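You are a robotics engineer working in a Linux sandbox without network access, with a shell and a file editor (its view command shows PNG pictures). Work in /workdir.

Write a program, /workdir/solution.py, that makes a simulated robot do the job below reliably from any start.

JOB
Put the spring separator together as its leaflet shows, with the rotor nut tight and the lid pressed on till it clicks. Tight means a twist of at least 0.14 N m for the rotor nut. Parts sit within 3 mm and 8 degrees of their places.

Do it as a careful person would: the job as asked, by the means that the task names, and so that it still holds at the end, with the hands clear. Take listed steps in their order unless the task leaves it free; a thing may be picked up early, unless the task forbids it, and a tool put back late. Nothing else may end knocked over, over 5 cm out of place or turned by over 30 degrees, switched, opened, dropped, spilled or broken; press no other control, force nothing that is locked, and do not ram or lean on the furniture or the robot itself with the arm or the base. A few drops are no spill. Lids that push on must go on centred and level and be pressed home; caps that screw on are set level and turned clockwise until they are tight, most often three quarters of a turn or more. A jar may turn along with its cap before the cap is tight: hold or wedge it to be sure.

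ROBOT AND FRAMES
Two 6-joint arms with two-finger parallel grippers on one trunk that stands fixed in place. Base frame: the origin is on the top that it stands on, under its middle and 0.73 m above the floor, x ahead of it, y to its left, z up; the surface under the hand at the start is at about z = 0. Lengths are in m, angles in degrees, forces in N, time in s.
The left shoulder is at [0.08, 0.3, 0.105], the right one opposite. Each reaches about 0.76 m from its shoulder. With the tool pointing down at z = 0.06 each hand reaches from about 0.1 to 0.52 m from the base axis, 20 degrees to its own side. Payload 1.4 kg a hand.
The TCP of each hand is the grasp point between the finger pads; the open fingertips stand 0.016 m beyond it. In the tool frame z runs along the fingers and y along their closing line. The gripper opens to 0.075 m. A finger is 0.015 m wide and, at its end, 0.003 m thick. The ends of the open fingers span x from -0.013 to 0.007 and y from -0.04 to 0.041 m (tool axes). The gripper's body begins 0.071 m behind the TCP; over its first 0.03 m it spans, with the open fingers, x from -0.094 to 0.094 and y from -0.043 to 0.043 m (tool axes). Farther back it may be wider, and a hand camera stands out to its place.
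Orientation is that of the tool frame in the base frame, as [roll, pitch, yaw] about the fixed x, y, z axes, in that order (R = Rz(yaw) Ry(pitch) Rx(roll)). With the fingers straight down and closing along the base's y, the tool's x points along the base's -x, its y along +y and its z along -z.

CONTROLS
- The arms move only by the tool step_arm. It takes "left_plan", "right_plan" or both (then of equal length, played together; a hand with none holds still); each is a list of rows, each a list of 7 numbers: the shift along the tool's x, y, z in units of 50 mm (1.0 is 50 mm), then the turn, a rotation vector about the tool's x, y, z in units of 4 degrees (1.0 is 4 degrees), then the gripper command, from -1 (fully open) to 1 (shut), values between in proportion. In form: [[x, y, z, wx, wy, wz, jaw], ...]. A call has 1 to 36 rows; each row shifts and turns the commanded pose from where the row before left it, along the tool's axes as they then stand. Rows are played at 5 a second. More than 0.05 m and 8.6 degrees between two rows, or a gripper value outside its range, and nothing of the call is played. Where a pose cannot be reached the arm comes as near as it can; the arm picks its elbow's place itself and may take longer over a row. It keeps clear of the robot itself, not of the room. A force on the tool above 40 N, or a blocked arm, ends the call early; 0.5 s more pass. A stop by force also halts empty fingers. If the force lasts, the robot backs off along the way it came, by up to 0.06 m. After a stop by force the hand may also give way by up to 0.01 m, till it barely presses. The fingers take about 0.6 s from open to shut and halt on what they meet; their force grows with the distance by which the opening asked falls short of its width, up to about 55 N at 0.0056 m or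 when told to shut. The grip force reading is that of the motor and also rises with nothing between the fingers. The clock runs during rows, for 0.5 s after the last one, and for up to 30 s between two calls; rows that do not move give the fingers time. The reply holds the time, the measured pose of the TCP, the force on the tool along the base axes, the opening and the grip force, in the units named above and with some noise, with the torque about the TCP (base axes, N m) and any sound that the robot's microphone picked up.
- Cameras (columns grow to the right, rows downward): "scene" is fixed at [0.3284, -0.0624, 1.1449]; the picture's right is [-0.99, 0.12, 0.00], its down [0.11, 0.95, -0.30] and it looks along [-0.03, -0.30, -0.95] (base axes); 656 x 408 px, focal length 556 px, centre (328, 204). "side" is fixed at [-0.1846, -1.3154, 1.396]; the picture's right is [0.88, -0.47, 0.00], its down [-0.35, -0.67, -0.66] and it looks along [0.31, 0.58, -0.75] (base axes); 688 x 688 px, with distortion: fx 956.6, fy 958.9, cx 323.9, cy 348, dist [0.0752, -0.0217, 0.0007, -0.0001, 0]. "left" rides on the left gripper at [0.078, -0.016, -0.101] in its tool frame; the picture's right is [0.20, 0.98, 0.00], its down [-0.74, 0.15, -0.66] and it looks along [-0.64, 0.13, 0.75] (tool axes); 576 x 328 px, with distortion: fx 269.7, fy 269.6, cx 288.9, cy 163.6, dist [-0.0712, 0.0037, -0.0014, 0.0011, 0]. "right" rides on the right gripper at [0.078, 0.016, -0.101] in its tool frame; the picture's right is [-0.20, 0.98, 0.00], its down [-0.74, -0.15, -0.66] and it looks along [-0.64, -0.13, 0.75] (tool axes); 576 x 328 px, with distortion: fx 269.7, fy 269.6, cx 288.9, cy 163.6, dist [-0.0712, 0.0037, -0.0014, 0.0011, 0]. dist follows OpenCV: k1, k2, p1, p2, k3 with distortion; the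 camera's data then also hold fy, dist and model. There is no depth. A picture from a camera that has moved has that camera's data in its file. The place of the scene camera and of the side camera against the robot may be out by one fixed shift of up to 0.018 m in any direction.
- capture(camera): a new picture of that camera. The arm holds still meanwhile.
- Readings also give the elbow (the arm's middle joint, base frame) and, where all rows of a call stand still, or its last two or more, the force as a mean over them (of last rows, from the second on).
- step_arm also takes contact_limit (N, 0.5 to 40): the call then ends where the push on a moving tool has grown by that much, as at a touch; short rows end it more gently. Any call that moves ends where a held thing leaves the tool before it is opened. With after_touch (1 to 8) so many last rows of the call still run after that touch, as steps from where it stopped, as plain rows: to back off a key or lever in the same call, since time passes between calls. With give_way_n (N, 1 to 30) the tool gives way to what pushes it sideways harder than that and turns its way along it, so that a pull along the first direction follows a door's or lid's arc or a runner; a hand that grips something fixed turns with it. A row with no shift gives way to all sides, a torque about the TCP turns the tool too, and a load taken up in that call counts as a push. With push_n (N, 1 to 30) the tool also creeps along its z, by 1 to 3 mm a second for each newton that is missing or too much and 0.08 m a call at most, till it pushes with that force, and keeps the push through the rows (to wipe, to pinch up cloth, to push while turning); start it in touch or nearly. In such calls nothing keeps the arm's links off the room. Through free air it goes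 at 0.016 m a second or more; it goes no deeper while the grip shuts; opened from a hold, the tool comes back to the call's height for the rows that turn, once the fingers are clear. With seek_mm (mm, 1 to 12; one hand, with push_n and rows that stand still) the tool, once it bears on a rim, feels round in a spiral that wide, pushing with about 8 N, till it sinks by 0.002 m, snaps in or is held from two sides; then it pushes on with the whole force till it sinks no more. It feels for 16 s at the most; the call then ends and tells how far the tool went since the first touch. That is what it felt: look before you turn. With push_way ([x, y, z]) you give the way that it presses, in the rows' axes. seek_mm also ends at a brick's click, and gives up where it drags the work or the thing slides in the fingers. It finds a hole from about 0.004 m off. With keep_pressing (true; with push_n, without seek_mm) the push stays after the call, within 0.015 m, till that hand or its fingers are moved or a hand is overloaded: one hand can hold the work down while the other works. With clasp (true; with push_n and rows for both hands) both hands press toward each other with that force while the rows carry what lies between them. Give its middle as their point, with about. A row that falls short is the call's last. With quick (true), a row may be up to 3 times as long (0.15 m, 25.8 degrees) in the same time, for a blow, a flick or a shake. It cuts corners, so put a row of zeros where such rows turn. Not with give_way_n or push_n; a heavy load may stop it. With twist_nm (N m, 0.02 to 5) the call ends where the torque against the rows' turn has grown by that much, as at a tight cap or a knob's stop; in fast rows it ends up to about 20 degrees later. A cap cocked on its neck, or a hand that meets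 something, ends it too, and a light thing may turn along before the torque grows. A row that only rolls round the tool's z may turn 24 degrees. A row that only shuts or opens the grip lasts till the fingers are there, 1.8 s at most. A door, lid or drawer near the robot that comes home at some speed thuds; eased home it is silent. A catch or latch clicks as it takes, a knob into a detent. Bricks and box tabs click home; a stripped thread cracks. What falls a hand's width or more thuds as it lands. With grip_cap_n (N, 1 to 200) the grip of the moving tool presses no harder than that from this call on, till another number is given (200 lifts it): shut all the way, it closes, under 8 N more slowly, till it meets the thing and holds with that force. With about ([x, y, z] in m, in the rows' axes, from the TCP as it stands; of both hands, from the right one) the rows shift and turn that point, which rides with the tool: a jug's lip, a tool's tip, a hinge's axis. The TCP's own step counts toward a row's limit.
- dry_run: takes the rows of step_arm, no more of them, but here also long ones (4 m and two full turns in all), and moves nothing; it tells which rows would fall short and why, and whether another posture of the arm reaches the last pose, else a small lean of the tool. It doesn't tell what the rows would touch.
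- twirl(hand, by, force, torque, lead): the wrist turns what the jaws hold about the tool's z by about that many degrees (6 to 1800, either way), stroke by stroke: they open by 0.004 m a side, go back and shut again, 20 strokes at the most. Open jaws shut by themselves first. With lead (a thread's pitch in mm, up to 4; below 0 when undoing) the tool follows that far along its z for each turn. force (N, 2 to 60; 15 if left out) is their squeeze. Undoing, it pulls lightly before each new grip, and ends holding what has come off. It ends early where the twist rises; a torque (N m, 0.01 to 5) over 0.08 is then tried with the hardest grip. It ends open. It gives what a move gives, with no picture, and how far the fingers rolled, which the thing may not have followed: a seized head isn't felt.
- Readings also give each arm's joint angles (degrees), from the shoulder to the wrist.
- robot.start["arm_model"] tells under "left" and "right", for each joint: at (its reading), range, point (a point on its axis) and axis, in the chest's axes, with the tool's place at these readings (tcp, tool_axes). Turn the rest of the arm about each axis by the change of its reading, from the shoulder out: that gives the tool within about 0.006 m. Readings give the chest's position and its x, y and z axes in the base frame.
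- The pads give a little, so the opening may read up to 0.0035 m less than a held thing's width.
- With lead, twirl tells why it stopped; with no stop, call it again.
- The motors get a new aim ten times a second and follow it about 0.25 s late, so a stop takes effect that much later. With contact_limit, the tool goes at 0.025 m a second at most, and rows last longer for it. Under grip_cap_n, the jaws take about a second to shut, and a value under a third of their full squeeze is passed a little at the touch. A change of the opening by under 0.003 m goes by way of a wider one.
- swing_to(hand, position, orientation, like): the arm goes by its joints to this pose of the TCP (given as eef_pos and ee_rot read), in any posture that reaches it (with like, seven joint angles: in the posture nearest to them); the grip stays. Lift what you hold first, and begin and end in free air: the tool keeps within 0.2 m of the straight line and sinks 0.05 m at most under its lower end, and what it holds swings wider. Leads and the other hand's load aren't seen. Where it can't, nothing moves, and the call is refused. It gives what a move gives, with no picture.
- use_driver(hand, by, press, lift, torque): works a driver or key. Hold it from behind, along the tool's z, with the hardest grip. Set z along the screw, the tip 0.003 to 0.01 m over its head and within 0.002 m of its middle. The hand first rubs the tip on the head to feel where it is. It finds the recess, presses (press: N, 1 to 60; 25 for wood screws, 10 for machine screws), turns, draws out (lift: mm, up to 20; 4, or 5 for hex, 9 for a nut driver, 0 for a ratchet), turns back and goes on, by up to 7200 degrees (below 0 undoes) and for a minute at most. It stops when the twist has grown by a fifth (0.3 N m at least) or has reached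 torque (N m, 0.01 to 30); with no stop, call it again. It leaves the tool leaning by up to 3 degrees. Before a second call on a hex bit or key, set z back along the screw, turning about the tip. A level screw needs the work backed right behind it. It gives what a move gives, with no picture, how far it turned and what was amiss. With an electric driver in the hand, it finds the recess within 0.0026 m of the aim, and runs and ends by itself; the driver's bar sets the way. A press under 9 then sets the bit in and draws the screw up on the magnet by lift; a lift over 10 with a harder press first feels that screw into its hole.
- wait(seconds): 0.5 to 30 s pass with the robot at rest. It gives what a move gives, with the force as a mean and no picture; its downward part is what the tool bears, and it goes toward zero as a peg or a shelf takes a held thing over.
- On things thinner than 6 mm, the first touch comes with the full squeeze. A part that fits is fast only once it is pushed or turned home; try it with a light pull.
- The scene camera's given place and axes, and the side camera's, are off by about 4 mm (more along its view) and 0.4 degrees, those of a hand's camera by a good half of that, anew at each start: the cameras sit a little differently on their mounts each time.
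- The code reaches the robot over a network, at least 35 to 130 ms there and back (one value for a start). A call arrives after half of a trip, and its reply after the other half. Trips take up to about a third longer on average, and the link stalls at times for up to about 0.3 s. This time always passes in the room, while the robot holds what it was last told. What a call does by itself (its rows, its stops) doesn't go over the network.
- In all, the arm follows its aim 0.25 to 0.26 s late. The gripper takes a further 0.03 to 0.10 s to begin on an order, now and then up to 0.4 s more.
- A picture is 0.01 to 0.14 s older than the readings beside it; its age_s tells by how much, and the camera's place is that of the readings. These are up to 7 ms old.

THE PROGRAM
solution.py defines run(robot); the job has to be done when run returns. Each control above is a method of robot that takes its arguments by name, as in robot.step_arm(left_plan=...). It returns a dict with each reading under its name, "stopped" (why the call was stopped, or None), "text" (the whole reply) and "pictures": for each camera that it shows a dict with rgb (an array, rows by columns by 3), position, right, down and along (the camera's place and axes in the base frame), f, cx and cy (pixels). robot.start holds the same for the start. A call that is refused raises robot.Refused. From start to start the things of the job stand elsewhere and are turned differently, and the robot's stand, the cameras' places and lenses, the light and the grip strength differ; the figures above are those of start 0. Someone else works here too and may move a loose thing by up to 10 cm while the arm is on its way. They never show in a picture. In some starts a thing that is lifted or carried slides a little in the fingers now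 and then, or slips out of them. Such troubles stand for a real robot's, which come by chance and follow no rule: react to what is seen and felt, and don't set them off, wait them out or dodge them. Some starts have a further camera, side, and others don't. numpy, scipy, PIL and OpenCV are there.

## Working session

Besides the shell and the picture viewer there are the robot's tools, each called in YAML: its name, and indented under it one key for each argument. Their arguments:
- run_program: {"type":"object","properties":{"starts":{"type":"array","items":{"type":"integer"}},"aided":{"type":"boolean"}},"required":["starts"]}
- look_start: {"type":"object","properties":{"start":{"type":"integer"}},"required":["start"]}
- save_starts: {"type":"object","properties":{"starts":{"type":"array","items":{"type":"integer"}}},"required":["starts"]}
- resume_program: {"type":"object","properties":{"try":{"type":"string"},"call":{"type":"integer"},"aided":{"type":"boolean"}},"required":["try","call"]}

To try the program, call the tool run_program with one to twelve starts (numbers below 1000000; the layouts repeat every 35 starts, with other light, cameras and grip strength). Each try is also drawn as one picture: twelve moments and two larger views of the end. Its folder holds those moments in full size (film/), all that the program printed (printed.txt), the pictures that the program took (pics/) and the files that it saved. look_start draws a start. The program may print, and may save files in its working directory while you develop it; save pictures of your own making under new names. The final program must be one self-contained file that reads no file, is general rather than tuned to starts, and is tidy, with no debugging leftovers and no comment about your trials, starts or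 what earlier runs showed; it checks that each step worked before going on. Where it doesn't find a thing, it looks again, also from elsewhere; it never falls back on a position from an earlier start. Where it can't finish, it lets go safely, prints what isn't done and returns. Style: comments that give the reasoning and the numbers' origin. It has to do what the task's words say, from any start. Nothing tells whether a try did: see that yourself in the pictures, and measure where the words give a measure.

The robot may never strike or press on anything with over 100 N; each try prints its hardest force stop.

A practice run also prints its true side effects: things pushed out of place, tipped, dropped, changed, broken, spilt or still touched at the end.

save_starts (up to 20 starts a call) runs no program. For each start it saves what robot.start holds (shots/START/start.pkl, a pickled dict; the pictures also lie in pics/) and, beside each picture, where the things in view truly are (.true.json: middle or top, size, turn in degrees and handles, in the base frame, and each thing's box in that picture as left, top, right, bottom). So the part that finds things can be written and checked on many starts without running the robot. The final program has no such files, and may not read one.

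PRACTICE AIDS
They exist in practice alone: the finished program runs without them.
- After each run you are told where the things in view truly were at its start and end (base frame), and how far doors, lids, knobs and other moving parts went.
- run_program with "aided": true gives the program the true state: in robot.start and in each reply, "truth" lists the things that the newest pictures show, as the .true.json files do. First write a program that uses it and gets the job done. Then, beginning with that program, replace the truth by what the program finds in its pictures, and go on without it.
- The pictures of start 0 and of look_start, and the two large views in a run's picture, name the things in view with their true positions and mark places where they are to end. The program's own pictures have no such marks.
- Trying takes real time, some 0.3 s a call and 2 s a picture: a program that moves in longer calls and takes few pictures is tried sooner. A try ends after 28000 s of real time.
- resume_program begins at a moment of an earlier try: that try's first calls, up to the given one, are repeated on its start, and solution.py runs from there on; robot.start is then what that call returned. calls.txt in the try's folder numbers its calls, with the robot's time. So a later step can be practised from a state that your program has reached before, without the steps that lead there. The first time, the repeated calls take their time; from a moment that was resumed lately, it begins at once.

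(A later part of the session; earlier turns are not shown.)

```bash
cd /workdir/dev; sed -n 600,1160p fin.py
```

```text
    def __init__(self, name, picture):
        self.name = name
        self.given = frame([picture['right'], picture['down'], picture['along']], picture['position'])
        self.spread = np.array([10, 10, 10, 0.4, 0.4, 0.4])
        self.errors = np.zeros(6)

    def camera(self, joints, errors):
        return self.given @ motion(errors + 0 * joints)


def finger_points():
    """One finger, with y counted outward from its pad: a plate, 12 mm wide and 3 thick at the tip.

    Its front edge is straight, its back slants at 45 degrees and it thickens
    toward the root, as side pictures of the gripper show.
    """
    points = []
    for z in (16, 13, 10, 6, 2, -3, -9, -16, -24, -32, -42, -52, -60):
        back = np.interp(-z, [-16, 32, 42], [-9, -58, -92])
        thick = np.interp(-z, [-16, 17, 52], [3, 10, 27])
        for x in np.linspace(back, 4, 2 + int((4 - back) / (5 if z > -10 else 10))):
            points += [(x, 0, z), (x, thick, z)]
    return np.array(points)


FINGER = finger_points()
TIP = 16       # the fingertips, beyond the TCP
TIP_MIDDLE = -2.5  # their middle, along the tool's x
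STIFFNESS = np.array([80, 80, 80, 40, 10, 10])  # of the joints, in N m per radian
BLOCKED = 16   # N; the joints' friction alone reads as up to 15
WIDEST = 75    # the full opening
BACK = 32      # the hand stops this far short of a part, to look at it
DRAWN_IN = np.array([-35, 115, 75, 90])  # shoulder, elbow and wrist with the hand high and near the arm's foot
UPRIGHT = np.array([-5, 80, 80, 90])     # and with the elbow over the foot, where it is in nobody's way
PALM = np.array([(x, y, -72, 15) for x in (-82, -58, -34, -10) for y in (-40, -14, 14, 40)]
                + [(-44, 0, z, 31) for z in (-100, -130, -160, -190)])
PALM_FACE = np.array([(x, y, z) for x in (-94, -4) for y in (-66, 66) for z in (-62, -90)])
PLATE = np.array([42, 105, 55])  # half the length and width of an arm's mounting plate, and its first joint's height
# The post between the arms: a round foot, then a tube that leans back.
POLE = np.array([(0, 0, z, 54) for z in (10, 40)] + [(-0.36 * (z - 90), 0, z, 34) for z in range(90, 600, 35)])


class Chain:
    """The kinematics of one arm as its readings have them."""

    def __init__(self, start, side):
        model, chest = start['arm_model'][side], np.array(start['chest position'])
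        real = [i for i, (low, high) in enumerate(model['range']) if high > low]
        self.at, self.limits = np.array(model['at'])[real], np.array(model['range'])[real]
        self.points = P = 1000 * (np.array(model['point'])[real] + chest)
        self.axes = A = unit(np.array(model['axis'])[real])
        self.tool = frame(model['tool_axes'], np.array(model['tcp']) + chest)
        # A turning base, three parallel hinges, and two wrist axes that meet: this has a closed inverse.
        wrist = P[5] + A[5] * ((P[4] - P[5]) @ A[5])
        self.wrist = apply(inverse(self.tool), wrist[None])[0]
        out = unit((wrist - P[0]) * [1, 1, 0])
        across = np.cross(Z, out)
        self.shoulder = (P[1] - P[0]) @ out, P[1][2]
        self.links = [length(np.cross(P[i + 1] - P[i], across)) for i in (1, 2)]
        self.links.append(abs((wrist - P[3]) @ np.cross(across, A[4])))
        pointing = self.tool[:3, 2]
        self.signs = np.sign([A[0] @ Z, *(A[1:4] @ across), A[4] @ np.cross(pointing, across), A[5] @ pointing])
        self.zero = self.at - self.signs * self._angles(self.tool)
        # Balls that hold the links, each with the joint that carries it; the wrist's motor stands out along its axis.
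        balls = [(0, P[0] * [1, 1, 0] + h * Z, 42) for h in (30, 70, 110)]
        balls += [(i, P[i] + t * (P[i + 1] - P[i]), 38) for i in (1, 2) for t in np.linspace(0, 1, 7)]
        above = np.cross(unit(P[3] - P[2]), across)  # the forearm leaves the elbow 60 mm above this line
        balls += [(2, P[2] + t * (P[3] - P[2]) + 60 * (1 - t) * above, 38) for t in (0.15, 0.35, 0.55)]
        balls += [(3, wrist + d * unit(P[4] - wrist), 33) for d in (45, 75)]
        self.carriers, self.balls, self.radii = map(np.array, zip(*balls))

    def _angles(self, T):
        R = T[..., :3, :3]
        wrist = T[..., :3, 3] + R @ self.wrist - self.points[0] * [1, 1, 0]
        out = unit(wrist * [1, 1, 0])
        across, pointing = np.cross(Z, out), R[..., 2]
        pitch = np.arctan2((pointing * out).sum(-1), -pointing[..., 2])
        aside = np.arcsin(np.clip((pointing * across).sum(-1), -1, 1))
        upper, fore, last = self.links
        r = length(wrist[..., :2]) - last * np.sin(pitch) - self.shoulder[0]
        h = wrist[..., 2] + last * np.cos(pitch) - self.shoulder[1]
        span = np.hypot(r, h)
        with np.errstate(invalid='ignore'):
            lift = np.arctan2(r, h) - np.arccos((upper ** 2 + span ** 2 - fore ** 2) / (2 * upper * span))
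            elbow = np.arccos((span ** 2 - upper ** 2 - fore ** 2) / (2 * upper * fore))
        hinge = out * np.cos(pitch)[..., None] + Z * np.sin(pitch)[..., None]
        roll = np.arctan2((R[..., 1] * hinge).sum(-1), -(R[..., 0] * hinge).sum(-1))
        swing = np.arctan2(out[..., 1], out[..., 0])
        return np.degrees(np.stack([swing, lift, elbow, np.pi - pitch - lift - elbow, aside, roll], -1))

    def joints_for(self, T):
        """The joint angles for tool poses; NaN where the arm is too short."""
        return self.zero + self.signs * self._angles(T)

    def margin(self, joints):
        """Degrees to the nearest end of a joint."""
        return np.nan_to_num(np.minimum(joints - self.limits[:, 0], self.limits[:, 1] - joints).min(-1), nan=-99)

    def moved(self, joints):
        """How each link has moved since the start."""
        F = turn(self.axes, joints - self.at)
        F[..., :3, 3] = self.points - (F[..., :3, :3] @ self.points[..., None])[..., 0]
        for i in range(1, 6):
            F[..., i, :, :] = F[..., i - 1, :, :] @ F[..., i, :, :]
        return F

    def forward(self, joints):
        return self.moved(joints)[..., 5, :, :] @ self.tool

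    def loads(self, joints):
        """The torque of the arm's own weight on each joint (N m), from rough masses of the links."""
        F, P = self.moved(joints), self.points
        masses = np.array([0, 1.2, 1.0, 0.45, 0.4, 0.7])
        middles = np.vstack([(P[:-1] + P[1:]) / 2, apply(self.tool, np.array([[-40.0, 0, -100]]))])
        middles, points = (apply(F, p[:, None])[..., 0, :] for p in (middles, P))
        beyond = np.triu(np.ones((6, 6))) * masses
        levers = beyond @ middles - beyond.sum(1)[:, None] * points
        axes = (F[..., :3, :3] @ self.axes[..., None])[..., 0]
        return (axes * np.cross(levers, -9.81e-3 * Z)).sum(-1)


class Arm(Rig):
    """An arm with what is known of its errors. Poses here are true ones; the robot gets them as it reads them."""

    # The errors, with how large they may be: the foot's shift and tilt, each
    # joint's zero, how much it gives per N m, and the camera's seat on the hand.
    FOOT, ZERO, GIVE, SEAT = slice(0, 6), slice(6, 12), slice(12, 18), slice(18, 24)
    spread = np.array([6, 6, 3, 0.6, 0.6, 0.01,
                       1, 1, 1, 3, 3, 3,
                       0.001, 0.1, 0.1, 0.4, 0.4, 0.4,
                       2, 2, 4, 0.4, 0.4, 0.4])

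    def __init__(self, robot, side):
        self.robot, self.name = robot, side
        self.chain = Chain(robot.start, side)
        picture = robot.start['pictures'][side]
        self.seat = inverse(self.chain.tool) @ frame(
            [picture['right'], picture['down'], picture['along']], picture['position'])
        lens = self.seat[:3, 3] - 12 * self.seat[:3, 2]
        stalk = [(*(lens * [t, t, 1]), 8) for t in (0, 0.2, 0.4, 0.6)]
        self.body = np.vstack([PALM, stalk, [(*lens, 21)]])
        self.foot = self.chain.points[0] * [1, 1, 0]
        self.errors = np.zeros(len(self.spread))
        self.gap = WIDEST   # how far the fingers are to open
        self.closed = False
        self.load = None    # the thing in the fingers,
        self.grip = None    # its pose in the tool's frame,
        self.anchor = None  # and that pose when it was grasped or last slid
        self.heard = ''     # the sounds since it was grasped
        self.barred = []    # postures that it could not get to
        self.home = np.r_[0, DRAWN_IN, 0]  # where it waits while the other works
        self.read(robot.start)
        self.aim = self.joints  # where the motors' command would bring the joints in free air

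    def read(self, reply):
        self.reply = reply
        self.heard += str(reply.get('heard', ''))
        R = Rotation.from_euler('xyz', reply[self.name + '_ee_rot'], degrees=True).as_matrix()
        self.joints = self.chain.joints_for(frame(R.T, reply[self.name + '_eef_pos']))
        self.opening = 1000 * reply[self.name + '_opening']
        self.force = np.array(reply[self.name + '_ft_force'])
        self.torque = np.array(reply[self.name + '_ft_torque'])

    def _bent(self, joints, errors):
        return joints + errors[..., self.ZERO] + errors[..., self.GIVE] * self.chain.loads(joints)

    def _stand(self, errors):
        return shift(self.foot) @ motion(errors[..., self.FOOT]) @ shift(-self.foot)

    def tool(self, joints, errors=None):
        errors = self.errors if errors is None else errors
        return self._stand(errors) @ self.chain.forward(self._bent(joints, errors))

    def camera(self, joints, errors):
        return self.tool(joints, errors) @ self.seat @ motion(errors[..., self.SEAT])

    @property
    def pose(self):
        return self.tool(self.joints)

    @property
    def told(self):
        """Where the tool would be if nothing held the soft joints back."""
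        return self.tool(self.aim)

    @property
    def eye(self):
        """The camera's pose in the tool's frame."""
        return self.seat @ motion(self.errors[self.SEAT])

    def joints_for(self, T):
        """The readings at which the tool truly is at T."""
        bent = self.chain.joints_for(inverse(self._stand(self.errors)) @ T)
        known = np.nan_to_num(bent)
        joints = known
        for _ in range(3):
            joints = joints + known - self._bent(joints, self.errors)
        return joints + 0 * bent

    def eased(self, T, pivot=None):
        """T, tipped outward just enough for the wrist's range, which ends first high up.

        The pivot (tool frame) stays put: the load's foot, or else the fingertips.
        """
        if pivot is None:
            pivot = self.grip[:3, 3] if self.load else TIP * Z
        point = T[..., :3, 3] + (T[..., :3, :3] @ pivot[..., None])[..., 0]
        axis, tip, eased = np.cross(unit((point - self.foot) * [1, 1, 0]), Z), 0, T
        for _ in range(3):
            over = np.nan_to_num(self.joints_for(eased)[..., 3] - self.chain.limits[3, 1] + 2)
            tip = np.clip(tip + over / 1.5, 0, 10)  # a degree of lean unbends the wrist by about 1.5
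            eased = shift(point) @ turn(axis, tip) @ shift(-point) @ T
        return eased

    def link_balls(self, joints):
        F = self._stand(self.errors) @ self.chain.moved(self._bent(joints, self.errors))
        return apply(F[..., self.chain.carriers, :, :], self.chain.balls[:, None])[..., 0, :]

    @staticmethod
    def fingers(gap):
        one = FINGER + gap / 2 * Y
        return one, one * [1, -1, 1]

    def hand(self, gap):
        """Balls (x, y, z, radius) that stand for the hand, in the tool's frame."""
        points = np.vstack(self.fingers(gap))
        return np.vstack([np.c_[points, np.zeros(len(points))], self.body])

    def outside(self):
        """The same for the hand as it is, with its load."""
        if not self.load:
            return self.hand(self.gap)
        points = apply(self.grip, self.load.shape.points[::6])
        return np.vstack([np.c_[points, np.zeros(len(points))], self.hand(self.opening)])

    def balls(self, joints):
        """Balls for the whole arm in one posture, in the base frame."""
        hand = self.hand(self.opening)
        return np.vstack([np.c_[apply(self.tool(joints), hand[:, :3]), hand[:, 3]],
                          np.c_[self.link_balls(joints), self.chain.radii]])

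    def springs(self, force, torque=0 * Z):
        """How far the joints' command has to lead them (degrees) to press on the load's foot like this (N, N m)."""
        F = self.chain.moved(self.joints)
        axes, points = (F[:, :3, :3] @ self.chain.axes[..., None])[..., 0], apply(F, self.chain.points[:, None])[:, 0]
        levers = ((self.pose @ self.grip)[:3, 3] - points) / 1000
        return np.degrees((axes * (np.cross(levers, force) + torque)).sum(1) / STIFFNESS)

    def play(self, path, free=True):
        """Go through these joint readings; tells whether the last was reached without a stop.

        Rows are relative, so the command itself never shows. But whatever the joints miss
        it by in `free` air is sag, drift or friction, and the next move makes up for most of it.
        """
        path = np.reshape(path, (-1, 6))
        if self.chain.margin(path).min() < -1:
            raise Setback('the %s arm does not reach that far' % self.name)
        path = np.vstack([self.aim, np.clip(path, *self.chain.limits.T)])
        poses = self.chain.forward(np.vstack([self.aim] + [self.joint_line(a, b, 45) for a, b in zip(path, path[1:])]))
        steps = twist_of(inverse(poses[:-1]) @ poses[1:]) / [50, 50, 50, 4, 4, 4]
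        rows = np.c_[steps, np.full(len(steps), 1 if self.closed else 1 - 2 * self.gap / WIDEST)].tolist()
        for first in range(0, len(rows), 36):
            before = self.opening
            self.read(self.robot.step_arm(**{self.name + '_plan': rows[first:first + 36]}))
            if self.load and ('left the tool' in str(self.reply['stopped']) or self.opening < before - 6):
                part, self.load, self.aim = self.load, None, self.joints
                part.lost(self.pose @ self.grip)
                self.open()
                self.draw_back()
                raise Setback('the %s slipped out' % part.name)
            if self.reply['stopped'] or any('out of reach' in key for key in self.reply):
                self.aim = self.joints
                return False
        self.aim = path[-1] + 0.7 * free * (self.joints - path[-1])
        return True

    def line(self, goal, free=True):
        """Tell the tool to go straight to a pose, by 6 mm (or degrees) a row at most."""
        told = self.told
        count = int(length(twist_of(inverse(told) @ goal).reshape(2, 3)).max() / 6) + 1
        return self.play(self.joints_for(between(told, goal, np.arange(1, count + 1) / count)), free)

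    def settle(self, goal, within):
        """Go to a pose in free air, and again until the tool is that near to it or meets something."""
        goal = self.eased(goal)
        for _ in range(6):
            if not self.line(goal) or length((goal - self.pose)[:3, 3]) < within or length(self.force) > BLOCKED:
                return

    def close_in(self, goal):
        """Come to a pose along the fingers, from 14 mm short of it."""
        self.settle(goal @ shift(-14 * Z), 2)
        if length(self.force) < BLOCKED:
            self.settle(goal, 1.2)

    def shut(self):
        self.closed = True
        self.play([self.aim] * 2, free=False)

    def take(self, part, grip):
        self.load, self.grip, self.anchor, self.heard = part, grip, grip, ''

    def open(self):
        """Let go, after easing off: a hand that still pressed would jump."""
        self.play(self.joints, free=False)
        self.closed, self.load = False, None
        self.play([self.aim] * 2, free=False)

    def drawn_back(self, T):
        return self.eased(T @ shift(-BACK * Z), TIP * Z)

    def draw_back(self):
        """Back off along the fingers; near the end of its reach the arm lifts from the shoulder instead."""
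        goal = self.drawn_back(self.pose)
        if self.chain.margin(self.joints_for(goal)) > -1:
            self.line(goal)
        else:
            self.play(self.joint_line(self.aim, self.aim - [0, 4, 0, 0, 0, 0], 6))

    def joint_line(self, start, end, step=30):
        """Readings from `start` to `end`, so close that no row goes over `step` mm or 8.2 degrees."""
        poses = self.chain.forward(np.linspace(start, end, 21))
        moves = twist_of(inverse(poses[:-1]) @ poses[1:])
        count = 20 * max(length(moves[:, :3]).max() / step, length(moves[:, 3:]).max() / 8.2)
        return np.linspace(start, end, int(count) + 2)[1:]

# ---------------------------------------------------------------- what is where

# How sure a place is, as a shift and a turn about the base axes.
STANDING = np.array([30, 30, 0.2, 0.2, 0.2, 30])   # flat on the table, anywhere
PROPPED = np.array([30, 30, 4, 8, 8, 30])          # perhaps on the edge of something
SEATED = np.array([1.5, 1.5, 1, 1.5, 1.5, 3])       # in its seat, with the play that it has there
SLOTTED = np.array([0.8, 0.8, 1.2, 6, 6, 3])       # the gate, which can lean about its slot
ASKEW = np.array([3, 3, 4, 4, 4, 4])               # at its seat, but perhaps not in it
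HELD = np.array([0.5, 0.6, 0.5, 1, 1.5, 1.5])      # just grasped, along and about the tool's axes
SLIDE = np.array([2, 0.7, 3, 2, 5, 3])             # after sliding in the fingers
LEEWAY = np.array([1, 1, 1, 1.5, 1.5, 1.5])        # added when searching, in case of a nudge
SQUARE = np.eye(4)[None]
WOBBLE = np.array([0.2, 0.2, 0.2, 0.06, 0.06, 0.06])  # what the arm's error model leaves unexplained


class Spot:
    """One place of a thing, from being put there until being moved. Its pictures stay true for the arms' errors."""

    def __init__(self, pose, spread, pivot=0):
        """The `spread` holds for the point `pivot` mm up the thing's axis."""
        self.pose, self.first, self.spread, self.pivot = pose, pose, spread, pivot
        self.seen_by, self.doubted, self.propped = set(), False, spread is PROPPED
        self.vague = False  # seen only from afar after a fall, which doesn't tell which way up it is
        self.plainness = 0.8 if self.propped else 1  # edges are fainter in the shade of a prop
        own = np.kron(np.eye(2), pose[:3, :3]) @ adjoint(shift(-pivot * Z))
        self.firmness = own.T @ np.diag(1 / spread ** 2.0) @ own


class Thing:
    pivot = 0  # the height about which it leans, if it does

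    def __init__(self, name, shape, colour, period, rests=((0, 0, 0),)):
        """It looks the same after a turn by `period` (0 if round). `rests` are the turns
        with which it can lie on the table: the usual one, then those after a fall."""
        self.name, self.shape, self.colour, self.period = name, shape, colour, period
        self.rests = [shape.resting(motion([0, 0, 0, *rest])) if any(rest) else np.eye(4) for rest in rests]
        self.spot = None
        self.seated = self.sought = False
        self.let_downs = []  # places where it was expected and wasn't

    def lost(self, place):
        self.let_downs.append(apply(place, self.shape.middle[None])[0])
        self.spot, self.seated, self.sought = None, False, False

    @property
    def pose(self):
        return self.spot.pose

    @property
    def middle(self):
        return apply(self.pose, self.shape.middle[None])[0]

    def distance(self, points):
        return self.shape.distance(apply(inverse(self.pose), points))


class Grasp(NamedTuple):
    pose: np.ndarray  # of the tool, in the part's frame
    width: float
    cost: float


class Part(Thing):
    """A thing to be fitted: how it is held, and where it goes."""
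    grasps = ()
    slants = SQUARE  # how it may stand to its seat as it goes in
    tips = SQUARE, SQUARE  # how it may be tipped when it is left on the table, standing and lying
    loose = slack = None  # the mm and degrees that it may be off until it is tightened, squared or pressed home

    def held(self, width, faces, depths, asides=(0,), cost=0, leans=np.arange(0, 136, 7.5)):
        """Add grasps, leaning every way. The pads close across `width` along the y of the frames `faces`,
        with the fingertips `depths` beyond their origins; the deeper the better."""
        choices = product(range(len(faces)), np.union1d(leans, np.negative(leans)), depths, asides)
        face, lean, deep, aside = np.transpose(list(choices))
        poses = faces[face.astype(int)] @ turn(Y, lean) @ DOWN @ shift(np.c_[aside - TIP_MIDDLE, 0 * deep, deep - TIP])
        # The fingers have to miss the rest of the part, open or shut, even when 1.5 mm too deep.
        fingers = np.vstack(Arm.fingers(width + 2) + Arm.fingers(width + 16)) + 1.5 * Z
        fingers = fingers[fingers[:, 2] > -45]
        free = np.concatenate([self.shape.distance(apply(some, fingers).reshape(-1, 3)).reshape(len(some), -1).min(1)
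                               for some in np.array_split(poses, 1 + len(poses) // 40)]) > 0.29  # to save memory
        costs = cost + 2 * (max(depths) - deep) + np.abs(aside - np.median(asides))
        self.grasps += tuple(Grasp(pose, width, cost) for pose, cost in zip(poses[free], costs[free]))

    def fitted(self, carrier, at, entries, over, twist):
        """Its foot comes to lie `at` in the carrier's frame. It comes straight down from `over` mm higher,
        and has to be on its mark at each of the heights `entries`, where it may be twisted to and fro."""
        self.carrier, self.seat, self.entries, self.over, self.twist = carrier, shift(at), entries, over, twist

    @property
    def place(self):
        return (self.carrier.pose if self.carrier.seated else self.carrier.place) @ self.seat

    @property
    def offset(self):
        """How far its middle is from where it belongs, and how it is turned."""
        middle = shift(self.shape.middle)
        offs = twist_of(inverse(self.place @ self.turns @ middle) @ self.pose @ middle)
        return offs[np.abs(offs[:, 5]).argmin()] * [1, 1, 1, 1, 1, bool(self.period)]

    @property
    def in_place(self):
        """Within 2.5 mm and 6 degrees of its seat, inside the job's 3 and 8."""
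        off, (proud, lean) = self.offset, self.slack or (0, 0)
        return max(length(off[:2]), off[2] - proud) < 2.5 and length(off[3:]) < 6 + lean

    @property
    def turns(self):
        """The turns about its axis that make no difference."""
        return turn(Z, np.arange(0, 360, self.period or 15))


class Survey:
    """All fits so far, solved together for the places of the things and the errors of the cameras and arms."""

    def __init__(self, rigs):
        self.rigs, self.spots, self.sightings = rigs, [], []
        self.solve()

    @staticmethod
    def whitened(fit):
        """The fit as six equations of unit noise, root @ twist = target, allowing for the camera's wobble."""
        A = adjoint(inverse(fit.pose))
        keep = inverse(np.eye(6) + fit.H @ (A @ np.diag(WOBBLE ** 2) @ A.T + fit.slop))
        values, vectors = np.linalg.eigh(keep @ fit.H)
        roots = np.sqrt(np.maximum(values, 1e-4))
        return roots[:, None] * vectors.T, vectors.T @ keep @ fit.b / roots

    def surprise(self, fit, spot):
        """Chi squared of the fit against what was known; about 6 if the thing is still at this spot."""
        root, target = self.whitened(fit)
        miss = target - root @ twist_of(inverse(fit.view.pose @ fit.pose) @ spot.pose)
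        return miss @ np.linalg.solve(np.eye(6) + root @ self.doubt(fit.view, spot) @ root.T, miss)

    def add(self, fit, spot):
        if spot not in self.spots:
            self.spots.append(spot)
        self.sightings.append((fit.view.rig, fit.view.joints, spot, fit.pose, *self.whitened(fit)))
        self.solve()
        fit.view.refresh()

    def _columns(self, owner):
        first = 0
        for other in self.rigs + self.spots:
            size = 6 if isinstance(other, Spot) else len(other.errors)
            if other is owner:
                return np.arange(first, first + size)
            first += size

    @staticmethod
    def _offsets(rig, joints, places, seen):
        """The twist from each fit to where the survey has the thing, and its change with the rig's errors."""
        errors = rig.errors + 1e-3 * np.eye(len(rig.errors) + 1)[:, None, 1:]
        twists = twist_of(inverse(rig.camera(joints, errors) @ seen) @ places)
        return twists[0], np.moveaxis(twists[1:] - twists[0], 0, -1) / 1e-3

    def solve(self, rounds=2):
        size = sum(len(rig.errors) for rig in self.rigs) + 6 * len(self.spots)
        columns = {owner: self._columns(owner) for owner in self.rigs + self.spots}
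        for lap in range(rounds):
            H, b = np.zeros((size, size)), np.zeros(size)
            for spot in self.spots:
                H[np.ix_(columns[spot], columns[spot])] = spot.firmness
                b[columns[spot]] = spot.firmness @ twist_of(inverse(spot.pose) @ spot.first)
            for rig in self.rigs:
                H[columns[rig], columns[rig]] = 1 / rig.spread ** 2
                b[columns[rig]] = -rig.errors / rig.spread ** 2
                own = [sighting for sighting in self.sightings if sighting[0] is rig]
                if not own:
                    continue
                _, joints, spots, seen, roots, wanted = zip(*own)
                places = np.array([spot.pose for spot in spots])
                offsets, slopes = self._offsets(rig, np.array(joints), places, np.array(seen))
                for i, (spot, root, target) in enumerate(zip(spots, roots, wanted)):
                    miss = target - root @ offsets[i]
                    J = np.hstack([root @ slopes[i], root])
                    # A fit that disagrees with all the rest is a wrong one; a new one gets its say first.
                    fresh = lap == 0 and own[i] is self.sightings[-1]
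                    weight = 1 if fresh else 1 / (1 + miss @ miss / 30)
                    both = np.r_[columns[rig], columns[spot]]
                    H[np.ix_(both, both)] += weight * J.T @ J
                    b[both] += weight * J.T @ miss
            self.covariance = inverse(H)
            step = self.covariance @ b
            for rig in self.rigs:
                rig.errors = rig.errors + step[columns[rig]]
            for spot in self.spots:
                spot.pose = spot.pose @ motion(step[columns[spot]])

    def doubt(self, view, spot):
        """The covariance of a spot's pose as this view should see it, in the thing's frame."""
        seen = view.from_base @ spot.pose
        slopes = self._offsets(view.rig, view.joints[None], spot.pose, seen)[1][0]
        A, rig = adjoint(inverse(seen)), self._columns(view.rig)
        doubt = A @ np.diag(WOBBLE ** 2) @ A.T
        if spot not in self.spots:
            return doubt + slopes @ self.covariance[np.ix_(rig, rig)] @ slopes.T + inverse(spot.firmness)
        J, both = np.hstack([slopes, np.eye(6)]), np.r_[rig, self._columns(spot)]
        return doubt + J @ self.covariance[np.ix_(both, both)] @ J.T


class World:
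    """The things on the table and the robot's ways of looking at them."""

    def __init__(self, robot):
        self.robot = robot
        self.arms = [Arm(robot, 'right'), Arm(robot, 'left')]
        pictures = robot.start['pictures']
        self.cameras = [FixedCamera(name, pictures[name]) for name in ('scene', 'side') if name in pictures]
        self.survey = Survey(self.arms + self.cameras)
        self.base = Thing('base', base_shape(), 'grey', 360)
        self.base.seated = True
        upright, over = (0, 0, 0), (0, 180, 0)
        self.cup = Part('catch cup', cup_shape(), 'blue', 0, [upright, (0, 87, 0), over])
        self.rotor = Part('rotor', rotor_shape(), 'orange', 90)
        self.nut = Part('rotor nut', nut_shape(), 'steel', 0, [upright, (0, 90, 0), over])
        sideways = (89.4, 12.5, -12.5), (-89.4, 12.5, 12.5)  # rolled over until the chute's end touches
        self.drum = Part('drum', drum_shape(), 'cream', 360, [upright, *sideways, over])
        self.gate = Part('chute gate', gate_shape(), 'black', 180, [(0, 90, 0), (90, 0, 0), over])
        self.lid = Part('lid', lid_shape(), 'blue', 0)
        self.hopper = Part('hopper', hopper_shape(), 'orange', 0, [upright, (0, 63.7, 0), over])
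        self.cup.held(55, shift([50 * Z]), (10, 6))
        self.rotor.held(20, shift(19.5 * Z) @ turn(Z, np.arange(0, 90, 15)), (7, 5, 3, 1))
        self.nut.held(24.2, shift([8 * Z]), (5, 3.5, 2, 0.5))
        for x in (62, 72, 88):
            self.drum.held(24, shift([x, 0, 37]) @ turn(Z, [0, 180]), (7,), cost=(x - 62) / 5)
        wall = turn(Z, np.arange(0, 360, 30))[:, None] @ shift([0, 38.75, 58]) @ turn(Z, [0, 180])
        self.drum.held(5, wall.reshape(-1, 4, 4), (5,), asides=(1, 4.5, 8), cost=30)
        head = shift([29.3 * Z])
        self.gate.held(21.6, head, (3.5, 2, 0.5, -1), asides=(-1, 0, 1), leans=range(33, 62, 4))
        self.gate.held(21.6, head, (3.5, 1.5, -0.5, -2.5), asides=(-6, -3, 0, 3, 6), leans=range(60, 151, 10))
        self.gate.held(37, motion([[0, 0, 18.5, 90, 0, 0]]) @ turn(Y, 90) @ turn(Z, [0, 180]), (3.5, 2, 0.5), cost=8)
        self.gate.held(11.2, head @ turn(Z, 90), (4, 2), cost=4, leans=range(0, 92, 7))
        self.lid.held(32, shift([20 * Z]), (6, 4, 2, 0))
        self.hopper.held(56, shift([41 * Z]), (8, 5))
        # These serve after a fall: the chute of a lying drum, and the foot of an upturned drum, cup or hopper.
```

```bash
cd /workdir/dev; sed -n 1160,1720p fin.py
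```

```text
        # These serve after a fall: the chute of a lying drum, and the foot of an upturned drum, cup or hopper.
        flanks = shift([72, 0, 36.75]) @ turn(X, [-90, 90])[:, None] @ turn(Z, [0, 180])
        self.drum.held(21.5, flanks.reshape(-1, 4, 4), (6,), cost=10, leans=(0, 15, 30))
        foot = turn(Z, [60, 90, 120])[:, None] @ shift([0, 38.75, 4]) @ turn(X, 180) @ turn(Z, [0, 180])
        self.drum.held(5, foot.reshape(-1, 4, 4), (5,), asides=(1, 4.5, 8), cost=30)
        self.cup.held(50.3, shift([10 * Z]), (6,), cost=10, leans=(120, 135, 150))
        self.hopper.held(20.4, shift([6 * Z]), (5, 3), cost=10, leans=(120, 130, 140, 150))
        self.cup.fitted(self.base, (98, 0, 5.5), (6.5,), over=25, twist=5)
        self.rotor.fitted(self.base, (0, 0, 73), (36, 22), over=48, twist=22)
        self.nut.fitted(self.base, (0, 0, 99), (10,), over=28, twist=22)
        self.drum.fitted(self.base, (0, 0, 70), (8,), over=54, twist=3)
        self.gate.fitted(self.drum, (68, 0, 29), (18.5,), over=30, twist=2)
        self.lid.fitted(self.drum, (0, 0, 54.8), (7.2,), over=22, twist=3.5)
        self.hopper.fitted(self.lid, (0, 0, 12.5), (14.5,), over=27, twist=12)
        # The slot is cut in a thin plate and is 1.4 mm wider than the blade, so the gate can lean by 20 degrees.
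        self.gate.pivot = 17.5
        self.gate.slants = shift(17.5 * Z) @ turn(Y, [0, -4, 4, -8, 8, -12, 12]) @ shift(-17.5 * Z)
        # Let go with about half the tilt that would topple it, a part rights itself.
        for part, axis, tilts in ((self.cup, Y, (22, 22)), (self.nut, Y, (22, 14)), (self.drum, X, (26, 18)),
                                  (self.gate, Z, (0, 14)), (self.hopper, Y, (8, 26))):
            part.tips = [turn(axis, [0, -tilt, tilt]) for tilt in tilts]
        for part, loose in ((self.nut, (5.5, 0)), (self.lid, (5.5, 0)), (self.gate, (0, 20))):
            part.loose = part.slack = loose
        self.rest = Thing('gate rest', rest_shape(), 'wood', 180)
        self.leaflets = [Thing('leaflet', leaflet_shape(), 'paper', 360) for _ in range(2)]
        self.parts = [self.cup, self.rotor, self.nut, self.drum, self.gate, self.lid, self.hopper]

    @property
    def things(self):
        return [thing for thing in [self.base, self.rest] + self.leaflets + self.parts if thing.spot]

    @property
    def main(self):
        """The arm that does the fitting; the other only fetches what that one can't reach."""
        return min(self.arms, key=lambda arm: length(arm.foot - self.base.middle) if self.base.spot else 0)

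    def other(self, arm):
        return self.arms[arm is self.arms[0]]

    def view(self, rig, picture=None):
        """A picture, with the robot's own parts marked in it."""
        picture = picture or self.robot.capture(camera=rig.name)['pictures'][rig.name]
        joints = np.zeros(6)
        if rig in self.arms:
            # The picture's own pose is given ten times as finely as the tool's.
            taken = frame([picture['right'], picture['down'], picture['along']], picture['position'])
            joints = rig.joints = rig.chain.joints_for(taken @ inverse(rig.seat))
        view = View(picture, rig, joints)
        view.solids = self.others(view, None)
        balls = np.vstack([POLE] + [arm.balls(arm.joints) for arm in self.arms if arm is not rig])
        if rig in self.arms:  # a hand's camera sees its own arm up to the wrist
            balls = np.vstack([balls, np.c_[rig.link_balls(joints), rig.chain.radii][rig.chain.carriers < 3]])
        view.cover_balls(apply(view.from_base, balls[:, :3]), balls[:, 3] + 6)
        if rig in self.arms:
            for finger in rig.fingers(rig.opening):
                view.cover_block(apply(inverse(rig.eye), finger), 5)
            view.cover_block(apply(inverse(rig.eye), PALM_FACE), 5)
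        return view

    def others(self, view, thing):
        """What may hide the thing in this view."""
        placed = [(other, other.pose) for other in self.things]
        placed += [(arm.load, arm.pose @ arm.grip) for arm in self.arms if arm.load]
        return [(other.shape, view.from_base @ place) for other, place in placed if other is not thing]

    def note(self, thing, fit, spot):
        thing.spot = spot
        fit.view.seen.add(thing)
        spot.seen_by.add(fit.view.rig)
        self.survey.add(fit, spot)

    def track(self, view, thing):
        """Fit a thing where it should be. If it is plainly not there, forget its place."""
        spot = thing.spot
        pose, others = view.from_base @ spot.pose, self.others(view, thing)
        share = view.outline(thing.shape, pose, others)[3]
        if share < 0.15 or (view.rig in self.arms and length(pose[:3, 3]) > 450):
            return
        if spot.vague and view.rig in self.arms:
            if share > 0.7:
                self.search(view, thing, thing.middle)
            return
        fit = view.find_near(thing, pose, others, self.survey.doubt(view, spot) + np.diag(LEEWAY ** 2))
        loose = thing in self.parts and not thing.seated
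        # A hand that holds the gate may see the cream drum from low down, against the pale wall.
        faint = thing is self.drum and any(arm.load is self.gate for arm in self.arms)
        if fit and fit.merit > (0.24 if faint else 0.31 if loose else 0.36) * spot.plainness:
            limit = 15 if loose and share > 0.7 and length(pose[:3, 3]) < 190 else 40  # a close look counts most
            if self.survey.surprise(fit, spot) < limit or thing is self.base and fit.merit > 0.5:  # it can't move
                self.note(thing, fit, spot)
            elif thing in self.parts and share > (0.25 if thing.seated else 0.4):
                # It has been nudged, along the table or within its seat's play.
                place = view.pose @ fit.pose
                slid = shift((place - spot.pose)[:3, 3] * [1, 1, 0]) @ spot.pose
                self.note(thing, fit, Spot(place if thing.seated else slid, spot.spread, spot.pivot))
        elif loose and share > 0.7 and (not fit or fit.merit < 0.22) and view.rig in (*self.arms, *spot.seen_by):
            thing.lost(spot.pose)  # a fixed camera that has never seen it may have an elbow in its way

    def search_seat(self, view, part):
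        """Look for a part at its seat, however it lies there; tells whether it was seen."""
        spot = Spot(part.place @ shift(2 * Z), np.maximum(ASKEW, SLOTTED * (part is self.gate)), part.pivot)
        fit = view.find_near(part, view.from_base @ spot.pose, self.others(view, part), self.survey.doubt(view, spot))
        if fit and fit.merit > 0.38 and fit.share > 0.3:
            self.note(part, fit, spot)
            return True
        return False

    def search(self, view, thing, near=None):
        """Look for a thing all over the picture, or `near` a point; tells whether it was found."""
        others, afar = self.others(view, thing), view.rig not in self.arms
        reach, swing = max(20, 0.7 * thing.shape.radius), 180
        if thing in self.leaflets:  # they stand in a row at the back, facing the robot
            seeds, reach, swing = [(500, y, 0) for y in range(-500, 601, 100)], 70, 6
        else:
            seeds = list(view.blobs(thing, others)[:6]) if near is None else [near * [1, 1, 0]]
        if self.base.spot and (thing is self.gate or thing.let_downs):  # these may lie on the base's plate
            seeds += [seed + 6.5 * Z for seed in seeds if self.base.distance(seed[None] + 3 * Z) < 10]
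        found = [(0, None)]
        for toppled, lies in enumerate(thing.rests):
            # Only what has gone astray may have toppled.
            if toppled and (not thing.let_downs or afar and best_of(found)[0] > 0.55):
                break
            for seed in seeds:
                score, place = view.find_on_table(thing, seed, lies, others, reach, swing)
                if score < 0.4 or self.overlaps(thing, place):
                    continue
                spot = Spot(place, PROPPED if self.propped(thing, place) else STANDING, thing.pivot)
                spot.vague = afar and bool(thing.let_downs) and len(thing.rests) > 1
                fit = view.align(thing, view.from_base @ place, others, self.survey.doubt(view, spot), score)
                if fit and fit.sure:
                    middle = apply(place, thing.shape.middle[None])
                    doubts = sum(length(middle - old)[0] < 15 for old in thing.let_downs)
                    if thing in self.parts and self.base.spot and middle[0, 1] > self.base.pose[1, 3] + 340:
                        doubts += 2  # the other kit's parts lie there, and some look alike from afar
                    merit = fit.merit * min(1, 0.4 + 0.7 * fit.share) * 0.85 ** doubts
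                    # With more ways of lying to choose from, more specks fit one of them by chance.
                    if merit > (0.48 if toppled and near is None else 0.4 * spot.plainness):
                        found.append((merit, (fit, spot)))
        best = best_of(found)[1]
        if best:
            self.note(thing, *best)
        return bool(best)

    def propped(self, thing, place):
        """Whether the thing may not lie flat there: a leaflet, or a lying part that all but touches something."""
        points = apply(place, thing.shape.points[::4])
        return thing in self.leaflets or place[2, 2] < 0.99 and any(
            other.distance(points).min() < 4 for other in self.things if other is not thing)

    def overlaps(self, thing, place):
        """Whether the thing would stand in another there, or on an arm's mounting plate."""
        middle = apply(place, thing.shape.middle[None])[0]
        if any((np.abs(middle - arm.foot) < PLATE)[:2].all() for arm in self.arms):
            return True
        if thing in self.leaflets:
            return any(other.spot and length(other.middle - middle) < 400 for other in self.leaflets)
        if thing is not self.base and self.base.spot and self.base.distance(middle[None]) < 1:
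            return True
        return any(other not in (thing, self.base) and length((other.middle - middle)[:2]) < 25 for other in self.things)

    def follow_load(self, view):
        """Bring the held part's place in the fingers up to date.

        The camera sees it from the same side every time, so a second picture adds nothing, and one
        says little about its distance. The grasp told that better, unless the part has slid since.
        """
        arm = view.rig
        part, A = arm.load, adjoint(inverse(arm.anchor) @ shift(10 * Z))
        held, slid = (A @ np.diag(spread ** 2) @ A.T for spread in (HELD, SLIDE))
        pose, others = inverse(arm.eye) @ arm.grip, self.others(view, part)
        fits = [view.find_near(part, pose, others, wider * slid) for wider in (0.25, 1, 4)]
        # A wide search may lay all edges of a thin part on one strong line, so a far fit has to be the better by far.
        offs = [(twist_of(inverse(pose) @ fit.pose), fit) for fit in fits if fit and fit.merit > 0.36]
        scored = [(fit.merit - 0.007 * off @ inverse(slid) @ off, fit) for off, fit in offs]
        fit = best_of(scored + [(0.25, None)])[1]
        if not fit:
            return
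        root, target = Survey.whitened(fit)
        miss = target - root @ twist_of(inverse(arm.eye @ fit.pose) @ arm.anchor)
        for doubt in (held, slid):
            pull = np.linalg.solve(np.eye(6) + root @ doubt @ root.T, miss)
            arm.grip = arm.anchor @ motion(doubt @ root.T @ pull)
            if miss @ pull < 25:
                break
        if doubt is slid:
            arm.anchor = arm.grip

    def look(self, rig, picture=None, search=False, mark=None):
        """Take a picture and bring all places up to date by it; but not if it fails to show the `mark`."""
        view = self.view(rig, picture)
        for thing in sorted(self.things, key=lambda thing: thing is not mark):
            if thing not in self.leaflets and (mark in (None, thing) or mark in view.seen):
                self.track(view, thing)
        if search:
            # Of two things of one colour, the one whose model doesn't fit the other comes first.
            for thing in (*self.leaflets, self.base, self.drum, self.lid, self.cup, self.rotor, self.hopper,
                          self.rest, self.gate, self.nut):
                if not thing.spot and not any(arm.load is thing for arm in self.arms):
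                    self.search(view, thing)
        return view


# ---------------------------------------------------------------- getting about

ROOMY = 40     # clearances beyond this are all the same
CRUISE = 72    # a hand travels this high: over the tallest loose part (62), wherever it has been moved to
RISE = 30      # a part is lifted this far straight up
SHOVE = 60     # how far the fingers go to push a part out of a corner; the first 14 mm are air
NUT_GAP = 36   # the opening between two strokes: 6 mm a side
CANTS = turn(Z, [0, -12, 12])


class Planner:
    """Finds postures and ways that keep an arm clear of everything known."""

    def __init__(self, world):
        self.world = world

    def scene(self, fitted=(), gone=()):
        """Where everything is, or would be with these parts fitted and those out of the way."""
        places = {thing: (thing.pose, thing.seated) for thing in self.world.things}
        places.update({part: (part.place, True) for part in fitted if not part.seated})
        return {thing: place for thing, place in places.items() if thing not in gone}

    def clearance(self, arm, joints, scene=None, gap=None):
        """For each posture, the least distance of the arm, load and all, from anything else.

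        With a `gap` it is for grasping, once the other arm is home. The table and what is
        assembled are known so well that a fingertip's millimetre from them then counts as 3.5.
        """
        hand = arm.outside() if gap is None else arm.hand(gap)
        links, fixed = arm.link_balls(joints), arm.chain.carriers < 2
        points = np.concatenate([apply(arm.tool(joints), hand[:, :3]), links[:, ~fixed]], 1)
        radii = np.r_[hand[:, 3], arm.chain.radii[~fixed]]
        scale = np.where(radii == 0, 1 if gap is None else 3.5, 1)
        # The table stands in a corner, with walls 380 mm behind the base and 860 mm left of it.
        # Another kit takes up its left end, from about half a metre on, with posts 120 mm tall.
        base = self.world.base
        back, left = (points[..., i] + radii - (base.pose[i, 3] if base.spot else np.inf) for i in (0, 1))
        under = scale * (points[..., 2] - radii - 125 * (left > 450))
        room = np.min([under, 380 - back, 860 - left], (0, 2), initial=ROOMY)
        for barred in arm.barred:
            room[np.abs(joints - barred)[:, :5].max(1) < 5] = 0
        # The robot itself: the post, the other arm, and this arm's own foot and upper arm.
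        some = (radii > 0) | (np.arange(len(radii)) % 8 == 0)
        other = self.world.other(arm)
< truncated lines 247-312 >
...arm, target, distances, least=20, lean=20):
        """Postures from which the hand's camera has the target between the picture's edge and the fingertips."""
        heading = np.degrees(np.arctan2(*(target - arm.foot)[1::-1]))
        leans = motion([(0, 0, 0, aside, -out, 0)
                        for out in range(60, -lean, -15) for aside in range(-lean, lean + 1, 20)])
        turns = turn(Z, heading) @ leans[:, None] @ turn(Z, np.arange(-120, 121, 20)) @ DOWN
        spots = apply(arm.eye, np.outer(distances, unit(np.array([0, -0.3, 1]))))
        joints = arm.joints_for((shift(target) @ turns[:, :, None] @ shift(-spots)).reshape(-1, 4, 4))
        joints = joints[arm.chain.margin(joints) > 3]
        eyes, tips = arm.camera(joints, arm.errors)[:, :3, 3], arm.tool(joints)[:, :3, 3]
        joints = joints[(angle_between(unit(eyes - target), Z) < 55) & (tips[:, 2] > CRUISE + TIP)]
        return joints[self.clearance(arm, joints) > least] if len(joints) else joints

    def sight(self, arm, postures, target):
        """For each posture, by how much the camera's line to the target misses the things that stand about."""
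        eyes = arm.camera(postures, arm.errors)[:, :3, 3]
        points = (target + (eyes - target)[:, None] * np.linspace(0.1, 0.8, 22)[:, None]).reshape(-1, 3)
        apart = [thing.distance(points).reshape(len(eyes), -1).min(1)
                 for thing in self.world.things if length(thing.middle - target) > 8]
        return np.min(apart, 0, initial=ROOMY)

    def free_spots(self, part, shun=None):
        """Places on the table with room for the part and a hand, the best first. Around the base there is table."""
        world = self.world
        spots = TABLE_GRID[(length(TABLE_GRID - world.base.middle * [1, 1, 0]) < 220) & (TABLE_GRID[:, 0] > 130)]
        astray = [other.let_downs[-1] for other in world.parts
                  if other.let_downs and not other.spot and other is not part]
        for point in astray + [shun] * (shun is not None):
            spots = spots[length((spots - point)[:, :2]) > 170]
        room = np.full(len(spots), np.inf)
        for thing in world.things:
            if thing is not part:
                points = apply(thing.pose, thing.shape.points[::3])
                room = np.minimum(room, length(spots[:, None, :2] - points[:, :2]).min(1))
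                room[thing.distance(spots + 3 * Z) < 0] = 0
        room -= max(20, *part.shape.size / 2)
        merit = np.minimum(room, 60) - 0.15 * np.abs(length(spots - world.main.foot) - 340)
        best = []
        for i in np.argsort(-merit):
            if room[i] > 10 and all(length(spots[i] - other) > 70 for other in best):
                best.append(spots[i])
        return best[:5]

    def free_places(self, part, rests, shun=None):
        """These ways of lying, at those spots."""
        for spot, lies in product(self.free_spots(part, shun), rests):
            middle = apply(lies, part.shape.middle[None])[0] * [1, 1, 0]
            for yaw in range(0, 360, 30) if part.period or abs(lies[2, 2]) < 0.99 else [0]:
                yield shift(spot) @ turn(Z, yaw) @ shift(-middle) @ lies

    def strokes(self, arm, nut, height, tool):
        """The longest clockwise run of turns, 8 degrees apart, for a hand at `tool` on the nut on its stud."""
        yaws = np.arange(360, -360, -8)
        joints = arm.joints_for(nut.place @ shift(height * Z) @ turn(Z, yaws) @ tool)
        able = arm.chain.margin(joints) > 1.5
        if able.any():
            able[able] = self.clearance(arm, joints[able], self.scene(gone=[nut]), NUT_GAP) > 2.5
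        return max(np.split(yaws, np.flatnonzero(~able)), key=len)[1:]

    def ease(self, part, scene):
        """The least cost of just picking the part up."""
        cost = np.inf
        for arm in self.world.arms:
            if cost > 30:
                cost = min(cost, Station(self, arm, part, scene, part.pose).carry()[0])
        return cost

    def stopover(self, part, places, goal, limit=np.inf):
        """The errand to the best of these places for going on to the goal; None if the two cost over the limit."""
        best, now, main = (limit, None), self.scene(), goal.arm
        stops = [Station(self, main, part, goal.scene, place) for place in places]
        for arm in (main, self.world.other(main)):
            here, untried, handover = Station(self, arm, part, now, part.pose), list(stops), 30 * (arm is not main)
            least = here.carry()[0] + handover + 8  # a gain of under 8 isn't worth the search
            for _ in stops[:30]:
                stop = min(untried, key=lambda stop: stop.bounds(goal).min())
                untried.remove(stop)
                if least + stop.bounds(goal).min() < best[0] and least + stop.carry(goal)[0] < best[0]:
                    cost, hold = here.carry(Station(self, arm, part, now, stop.place, leave=True))
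                    cost += handover + stop.carry(goal)[0]
                    if cost < best[0]:
                        best = cost, Errand(arm, part, hold, stop.place)
        return best[1]

    def errand(self, part, direct=True, shun=None):
        """The best next move for a part, or None.

        Where no grasp serves both ends, the part is set down on the way, better placed or turned.
        """
        main, gate = self.world.main, part is self.world.gate
        then = self.scene(fitted=self.world.parts[:self.world.parts.index(part)])
        seat, toppled = Station(self, main, part, then), part.pose[2, 2] < 0.9 and not gate
        cost, hold = np.inf, None
        if direct and not toppled:
            cost, hold = Station(self, main, part, self.scene(), part.pose).carry(seat)
        errand = hold and Errand(main, part, hold, None)
        if cost > 45:
            places = self.free_places(part, part.rests[:1 + gate], shun)  # on edge, the gate offers its broad faces
            errand = self.stopover(part, places, seat, cost - 15) or errand  # 15 for the risk of handling it twice
        upright = toppled and not errand and list(self.free_places(part, part.rests[:1]))
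        if upright:  # to get there, it must first lie on its side and point a handy way
            righted = Station(self, main, part, then, upright[0], leave=True)
            for lies in part.rests[1:-1]:
                errand = errand or self.stopover(part, self.free_places(part, [lies], shun), righted)
        return errand

    def shove(self, part):
        """For a flat part that no grasp reaches: how to push it, with shut fingers, to where one does; or None."""
        world, arm, scene = self.world, self.world.main, self.scene()
        points = apply(part.pose, part.shape.points)
        tall = points[:, 2].max() > 30
        if tall and part is not world.gate:
            return None  # it would topple; only a gate that stands on its head is meant to
        sole = points[points[:, 2] < points[:, 2].min() + 1.5].mean(0) * [1, 1, 0]
        leans = motion([(0, 0, 0, x, y, 0) for x in range(-30, 31, 15) for y in range(-30, 31, 15)])
        turns = (leans[:, None] @ turn(Z, range(0, 360, 30)) @ DOWN).reshape(-1, 4, 4) @ shift([-TIP_MIDDLE, 0, -TIP])
        best = np.inf, None
        for way in turn(Z, range(0, 360, 30))[:, :3, 0]:
            places = shift(np.outer([15, 30, SHOVE - 14], way)) @ part.pose
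            swept = apply(places, part.shape.points[::4]).reshape(-1, 3)
            if world.overlaps(part, places[-1]) or any(
                    thing.distance(swept).min() < 2 for thing in world.things if thing is not part):
                continue
            tools = shift(sole + way * (((points - sole) @ way).min() - 14) + (28 if tall else 5.5) * Z) @ turns
            joints = arm.joints_for(np.stack([arm.drawn_back(tools), tools, shift(SHOVE * way) @ tools], 1))
            able = arm.chain.margin(joints).min(1) > 3
            if able.any():
                room = np.min([self.clearance(arm, joints[able, i], self.scene(gone=[part] * (i == 2)), 0)
                               for i in range(3)], 0)
                cost = 200 / max(room.max(), 1) + Station(self, arm, part, scene, places[-1]).carry()[0]
                if room.max() > 4 and cost < best[0]:
                    best = cost, Shove(arm, part, tools[able][room.argmax()], SHOVE * way)
        return best[1]

    def next_move(self, part):
        """What to do next so as to fit this part, and without shutting in a later one."""
        parts = self.world.parts
        loose = [other for other in parts if other.spot and not other.seated and other is not part]
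        first, direct = part, not part.spot.propped  # laid flat first, its tilt is known
        for other in loose:
            rest = [thing for thing in loose if thing is not other]
            in_seat = part.shape.distance(apply(inverse(part.place) @ other.pose, other.shape.points)).min() < 4
            afterwards = self.ease(other, self.scene([part], rest))
            if in_seat or afterwards > 25 and afterwards > self.ease(other, self.scene(gone=rest + [part])) + 6:
                first, direct = other, False
                break
        errand = self.errand(first, direct) or self.shove(first)
        if errand:
            return errand
        # Loose parts may be in the hand's way: move the one whose absence helps most, or else the nearest.
        others = [other for other in loose + [part] if other is not first]
        if self.ease(first, self.scene(gone=others)) + 10 < self.ease(first, self.scene()):
            blocker = min(others, key=lambda other: (round(min(self.ease(first, self.scene(gone=[other])), 99) / 10),
                                                     length(other.middle - first.middle)))
            errand = self.errand(blocker, False, shun=first.middle)
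        errand = errand or not direct and self.errand(part)
        if not errand:
            first.lost(first.pose)  # perhaps it was seen wrongly
            for arm in self.world.arms:
                arm.barred.clear()
            raise Setback('there is no way to grasp the ' + first.name)
        return errand


class Hold(NamedTuple):
    grasp: Grasp
    turned: np.ndarray  # the turn of the part that makes no difference
    gap: float          # how far to open


class Errand(NamedTuple):
    arm: Arm
    part: Part
    hold: Hold
    stop: np.ndarray  # where to set it down; None for its seat


class Shove(NamedTuple):
    arm: Arm
    part: Part
    tool: np.ndarray  # where the hand begins
    by: np.ndarray


class Station:
    """The ways in which an arm can hold a part at one place: by each grasp, at each turn that makes no difference."""

    def __init__(self, planner, arm, part, scene, stop=None, grasps=None, leave=False):
        """`stop` is where the part lies, or where the hand is to `leave` it; None stands for its seat."""
        place, rise = (part.place, part.over) if stop is None else (stop, RISE)
        lying = abs(place[2, 2]) < 0.5
        if stop is None:
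            slants, dislike = part.slants, 5
        elif leave:
            slants, dislike = part.tips[int(lying)], 1
        else:  # a lying part may be picked up with the hand canted; the pads set it square
            slants, dislike = CANTS if lying and part.spot and stop is part.pose else SQUARE, 3
        self.planner, self.arm = planner, arm
        self.place, self.scene = place, {thing: where for thing, where in scene.items() if thing is not part}
        self.grasps, self.known = grasps or part.grasps, {}
        self.own = np.array([grasp.cost for grasp in self.grasps])
        self.turns = (part.turns[:, None] @ slants).reshape(-1, 4, 4)
        if leave:  # tipped, it still just touches the table
            lowest = apply(place @ self.turns, part.shape.points)[..., 2].min(1)
            self.turns = inverse(place) @ shift(np.outer(lowest[0] - lowest, Z)) @ place @ self.turns
        tools = place @ self.turns @ np.array([grasp.pose for grasp in self.grasps])[:, None]
        self.rough = np.full(tools.shape[:2], np.inf)      # the costs, but for clearance
        self.joints = np.zeros(tools.shape[:2] + (5, 6))   # at the part, drawn back from it, and with it lifted
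        # Fingers that point down, more or less, stay off the table and can get there.
        hand = arm.hand(self.grasps[0].width)
        able = tools[..., 2, 2] < -0.4
        able[able] = (tools[able][:, 2] @ np.c_[hand[:, :3], np.ones(len(hand))].T - hand[:, 3]).min(1) > 0.7
        if able.any():  # a part that is already held gets more leeway than was planned with
            able[able] = arm.chain.margin(arm.joints_for(tools[able])) > (-6 if arm.load else -2)
        if able.any():
            tools = tools[able][:, None]
            drawn = arm.eased(tools @ shift(np.outer([0, 0.4, 1], -BACK * Z)), TIP * Z)
            lifted = arm.eased(shift(np.outer([0.4, 1], rise * Z)) @ tools, (inverse(tools) @ place)[..., :3, 3])
            stops = np.concatenate([drawn, lifted], 1)
            self.joints[able] = arm.joints_for(stops)
            margin = arm.chain.margin(self.joints[able]).min(1)
            tipped = length(twist_of(inverse(tools) @ stops[:, [0, -1]])[..., 3:])
            lean, cant = angle_between(tools[:, 0, :3, 2], -Z), np.abs(90 - angle_between(tools[:, 0, :3, 1], Z))
            awkward = 0.1 * lean + 0.3 * cant
            self.rough[able] = np.where(margin > 1, 40 / np.clip(margin, 3, 20) + awkward + tipped @ [3, 1], np.inf)
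        self.rough += np.tile(dislike * length(twist_of(slants)[:, 3:]), len(part.turns))
        self.least = self.rough.min(1) + 3  # what each grasp costs here at least

    def best(self, index):
        """The least cost of one grasp here, clearance included, and the hold that has it."""
        if index not in self.known:
            grasp, best = self.grasps[index], (np.inf, None)
            for play, extra in ((16, 0), (8, 8)):  # a narrow opening asks for a surer aim
                gap, able = min(grasp.width + play, WIDEST), np.flatnonzero(self.rough[index] + extra + 3 < best[0])
                room = np.full(len(able), np.inf)
                for stops in self.joints[index].swapaxes(0, 1):
                    if len(able):
                        room = np.minimum(room, self.planner.clearance(self.arm, stops[able], self.scene, gap))
                        able, room = able[room > 2.5], room[room > 2.5]
                costs = self.rough[index, able] + extra + 60 / np.minimum(room, 20)
                if costs.min(initial=np.inf) < best[0]:
                    best = costs.min(), Hold(grasp, self.turns[able[costs.argmin()]], gap)
            self.known[index], self.least[index] = best, best[0]
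        return self.known[index]

    def bounds(self, goal=None):
        """For each grasp, the least that it can cost to take the part from here (to the goal)."""
        return self.own + self.least + (goal.least if goal else 0)

    def carry(self, goal=None):
```

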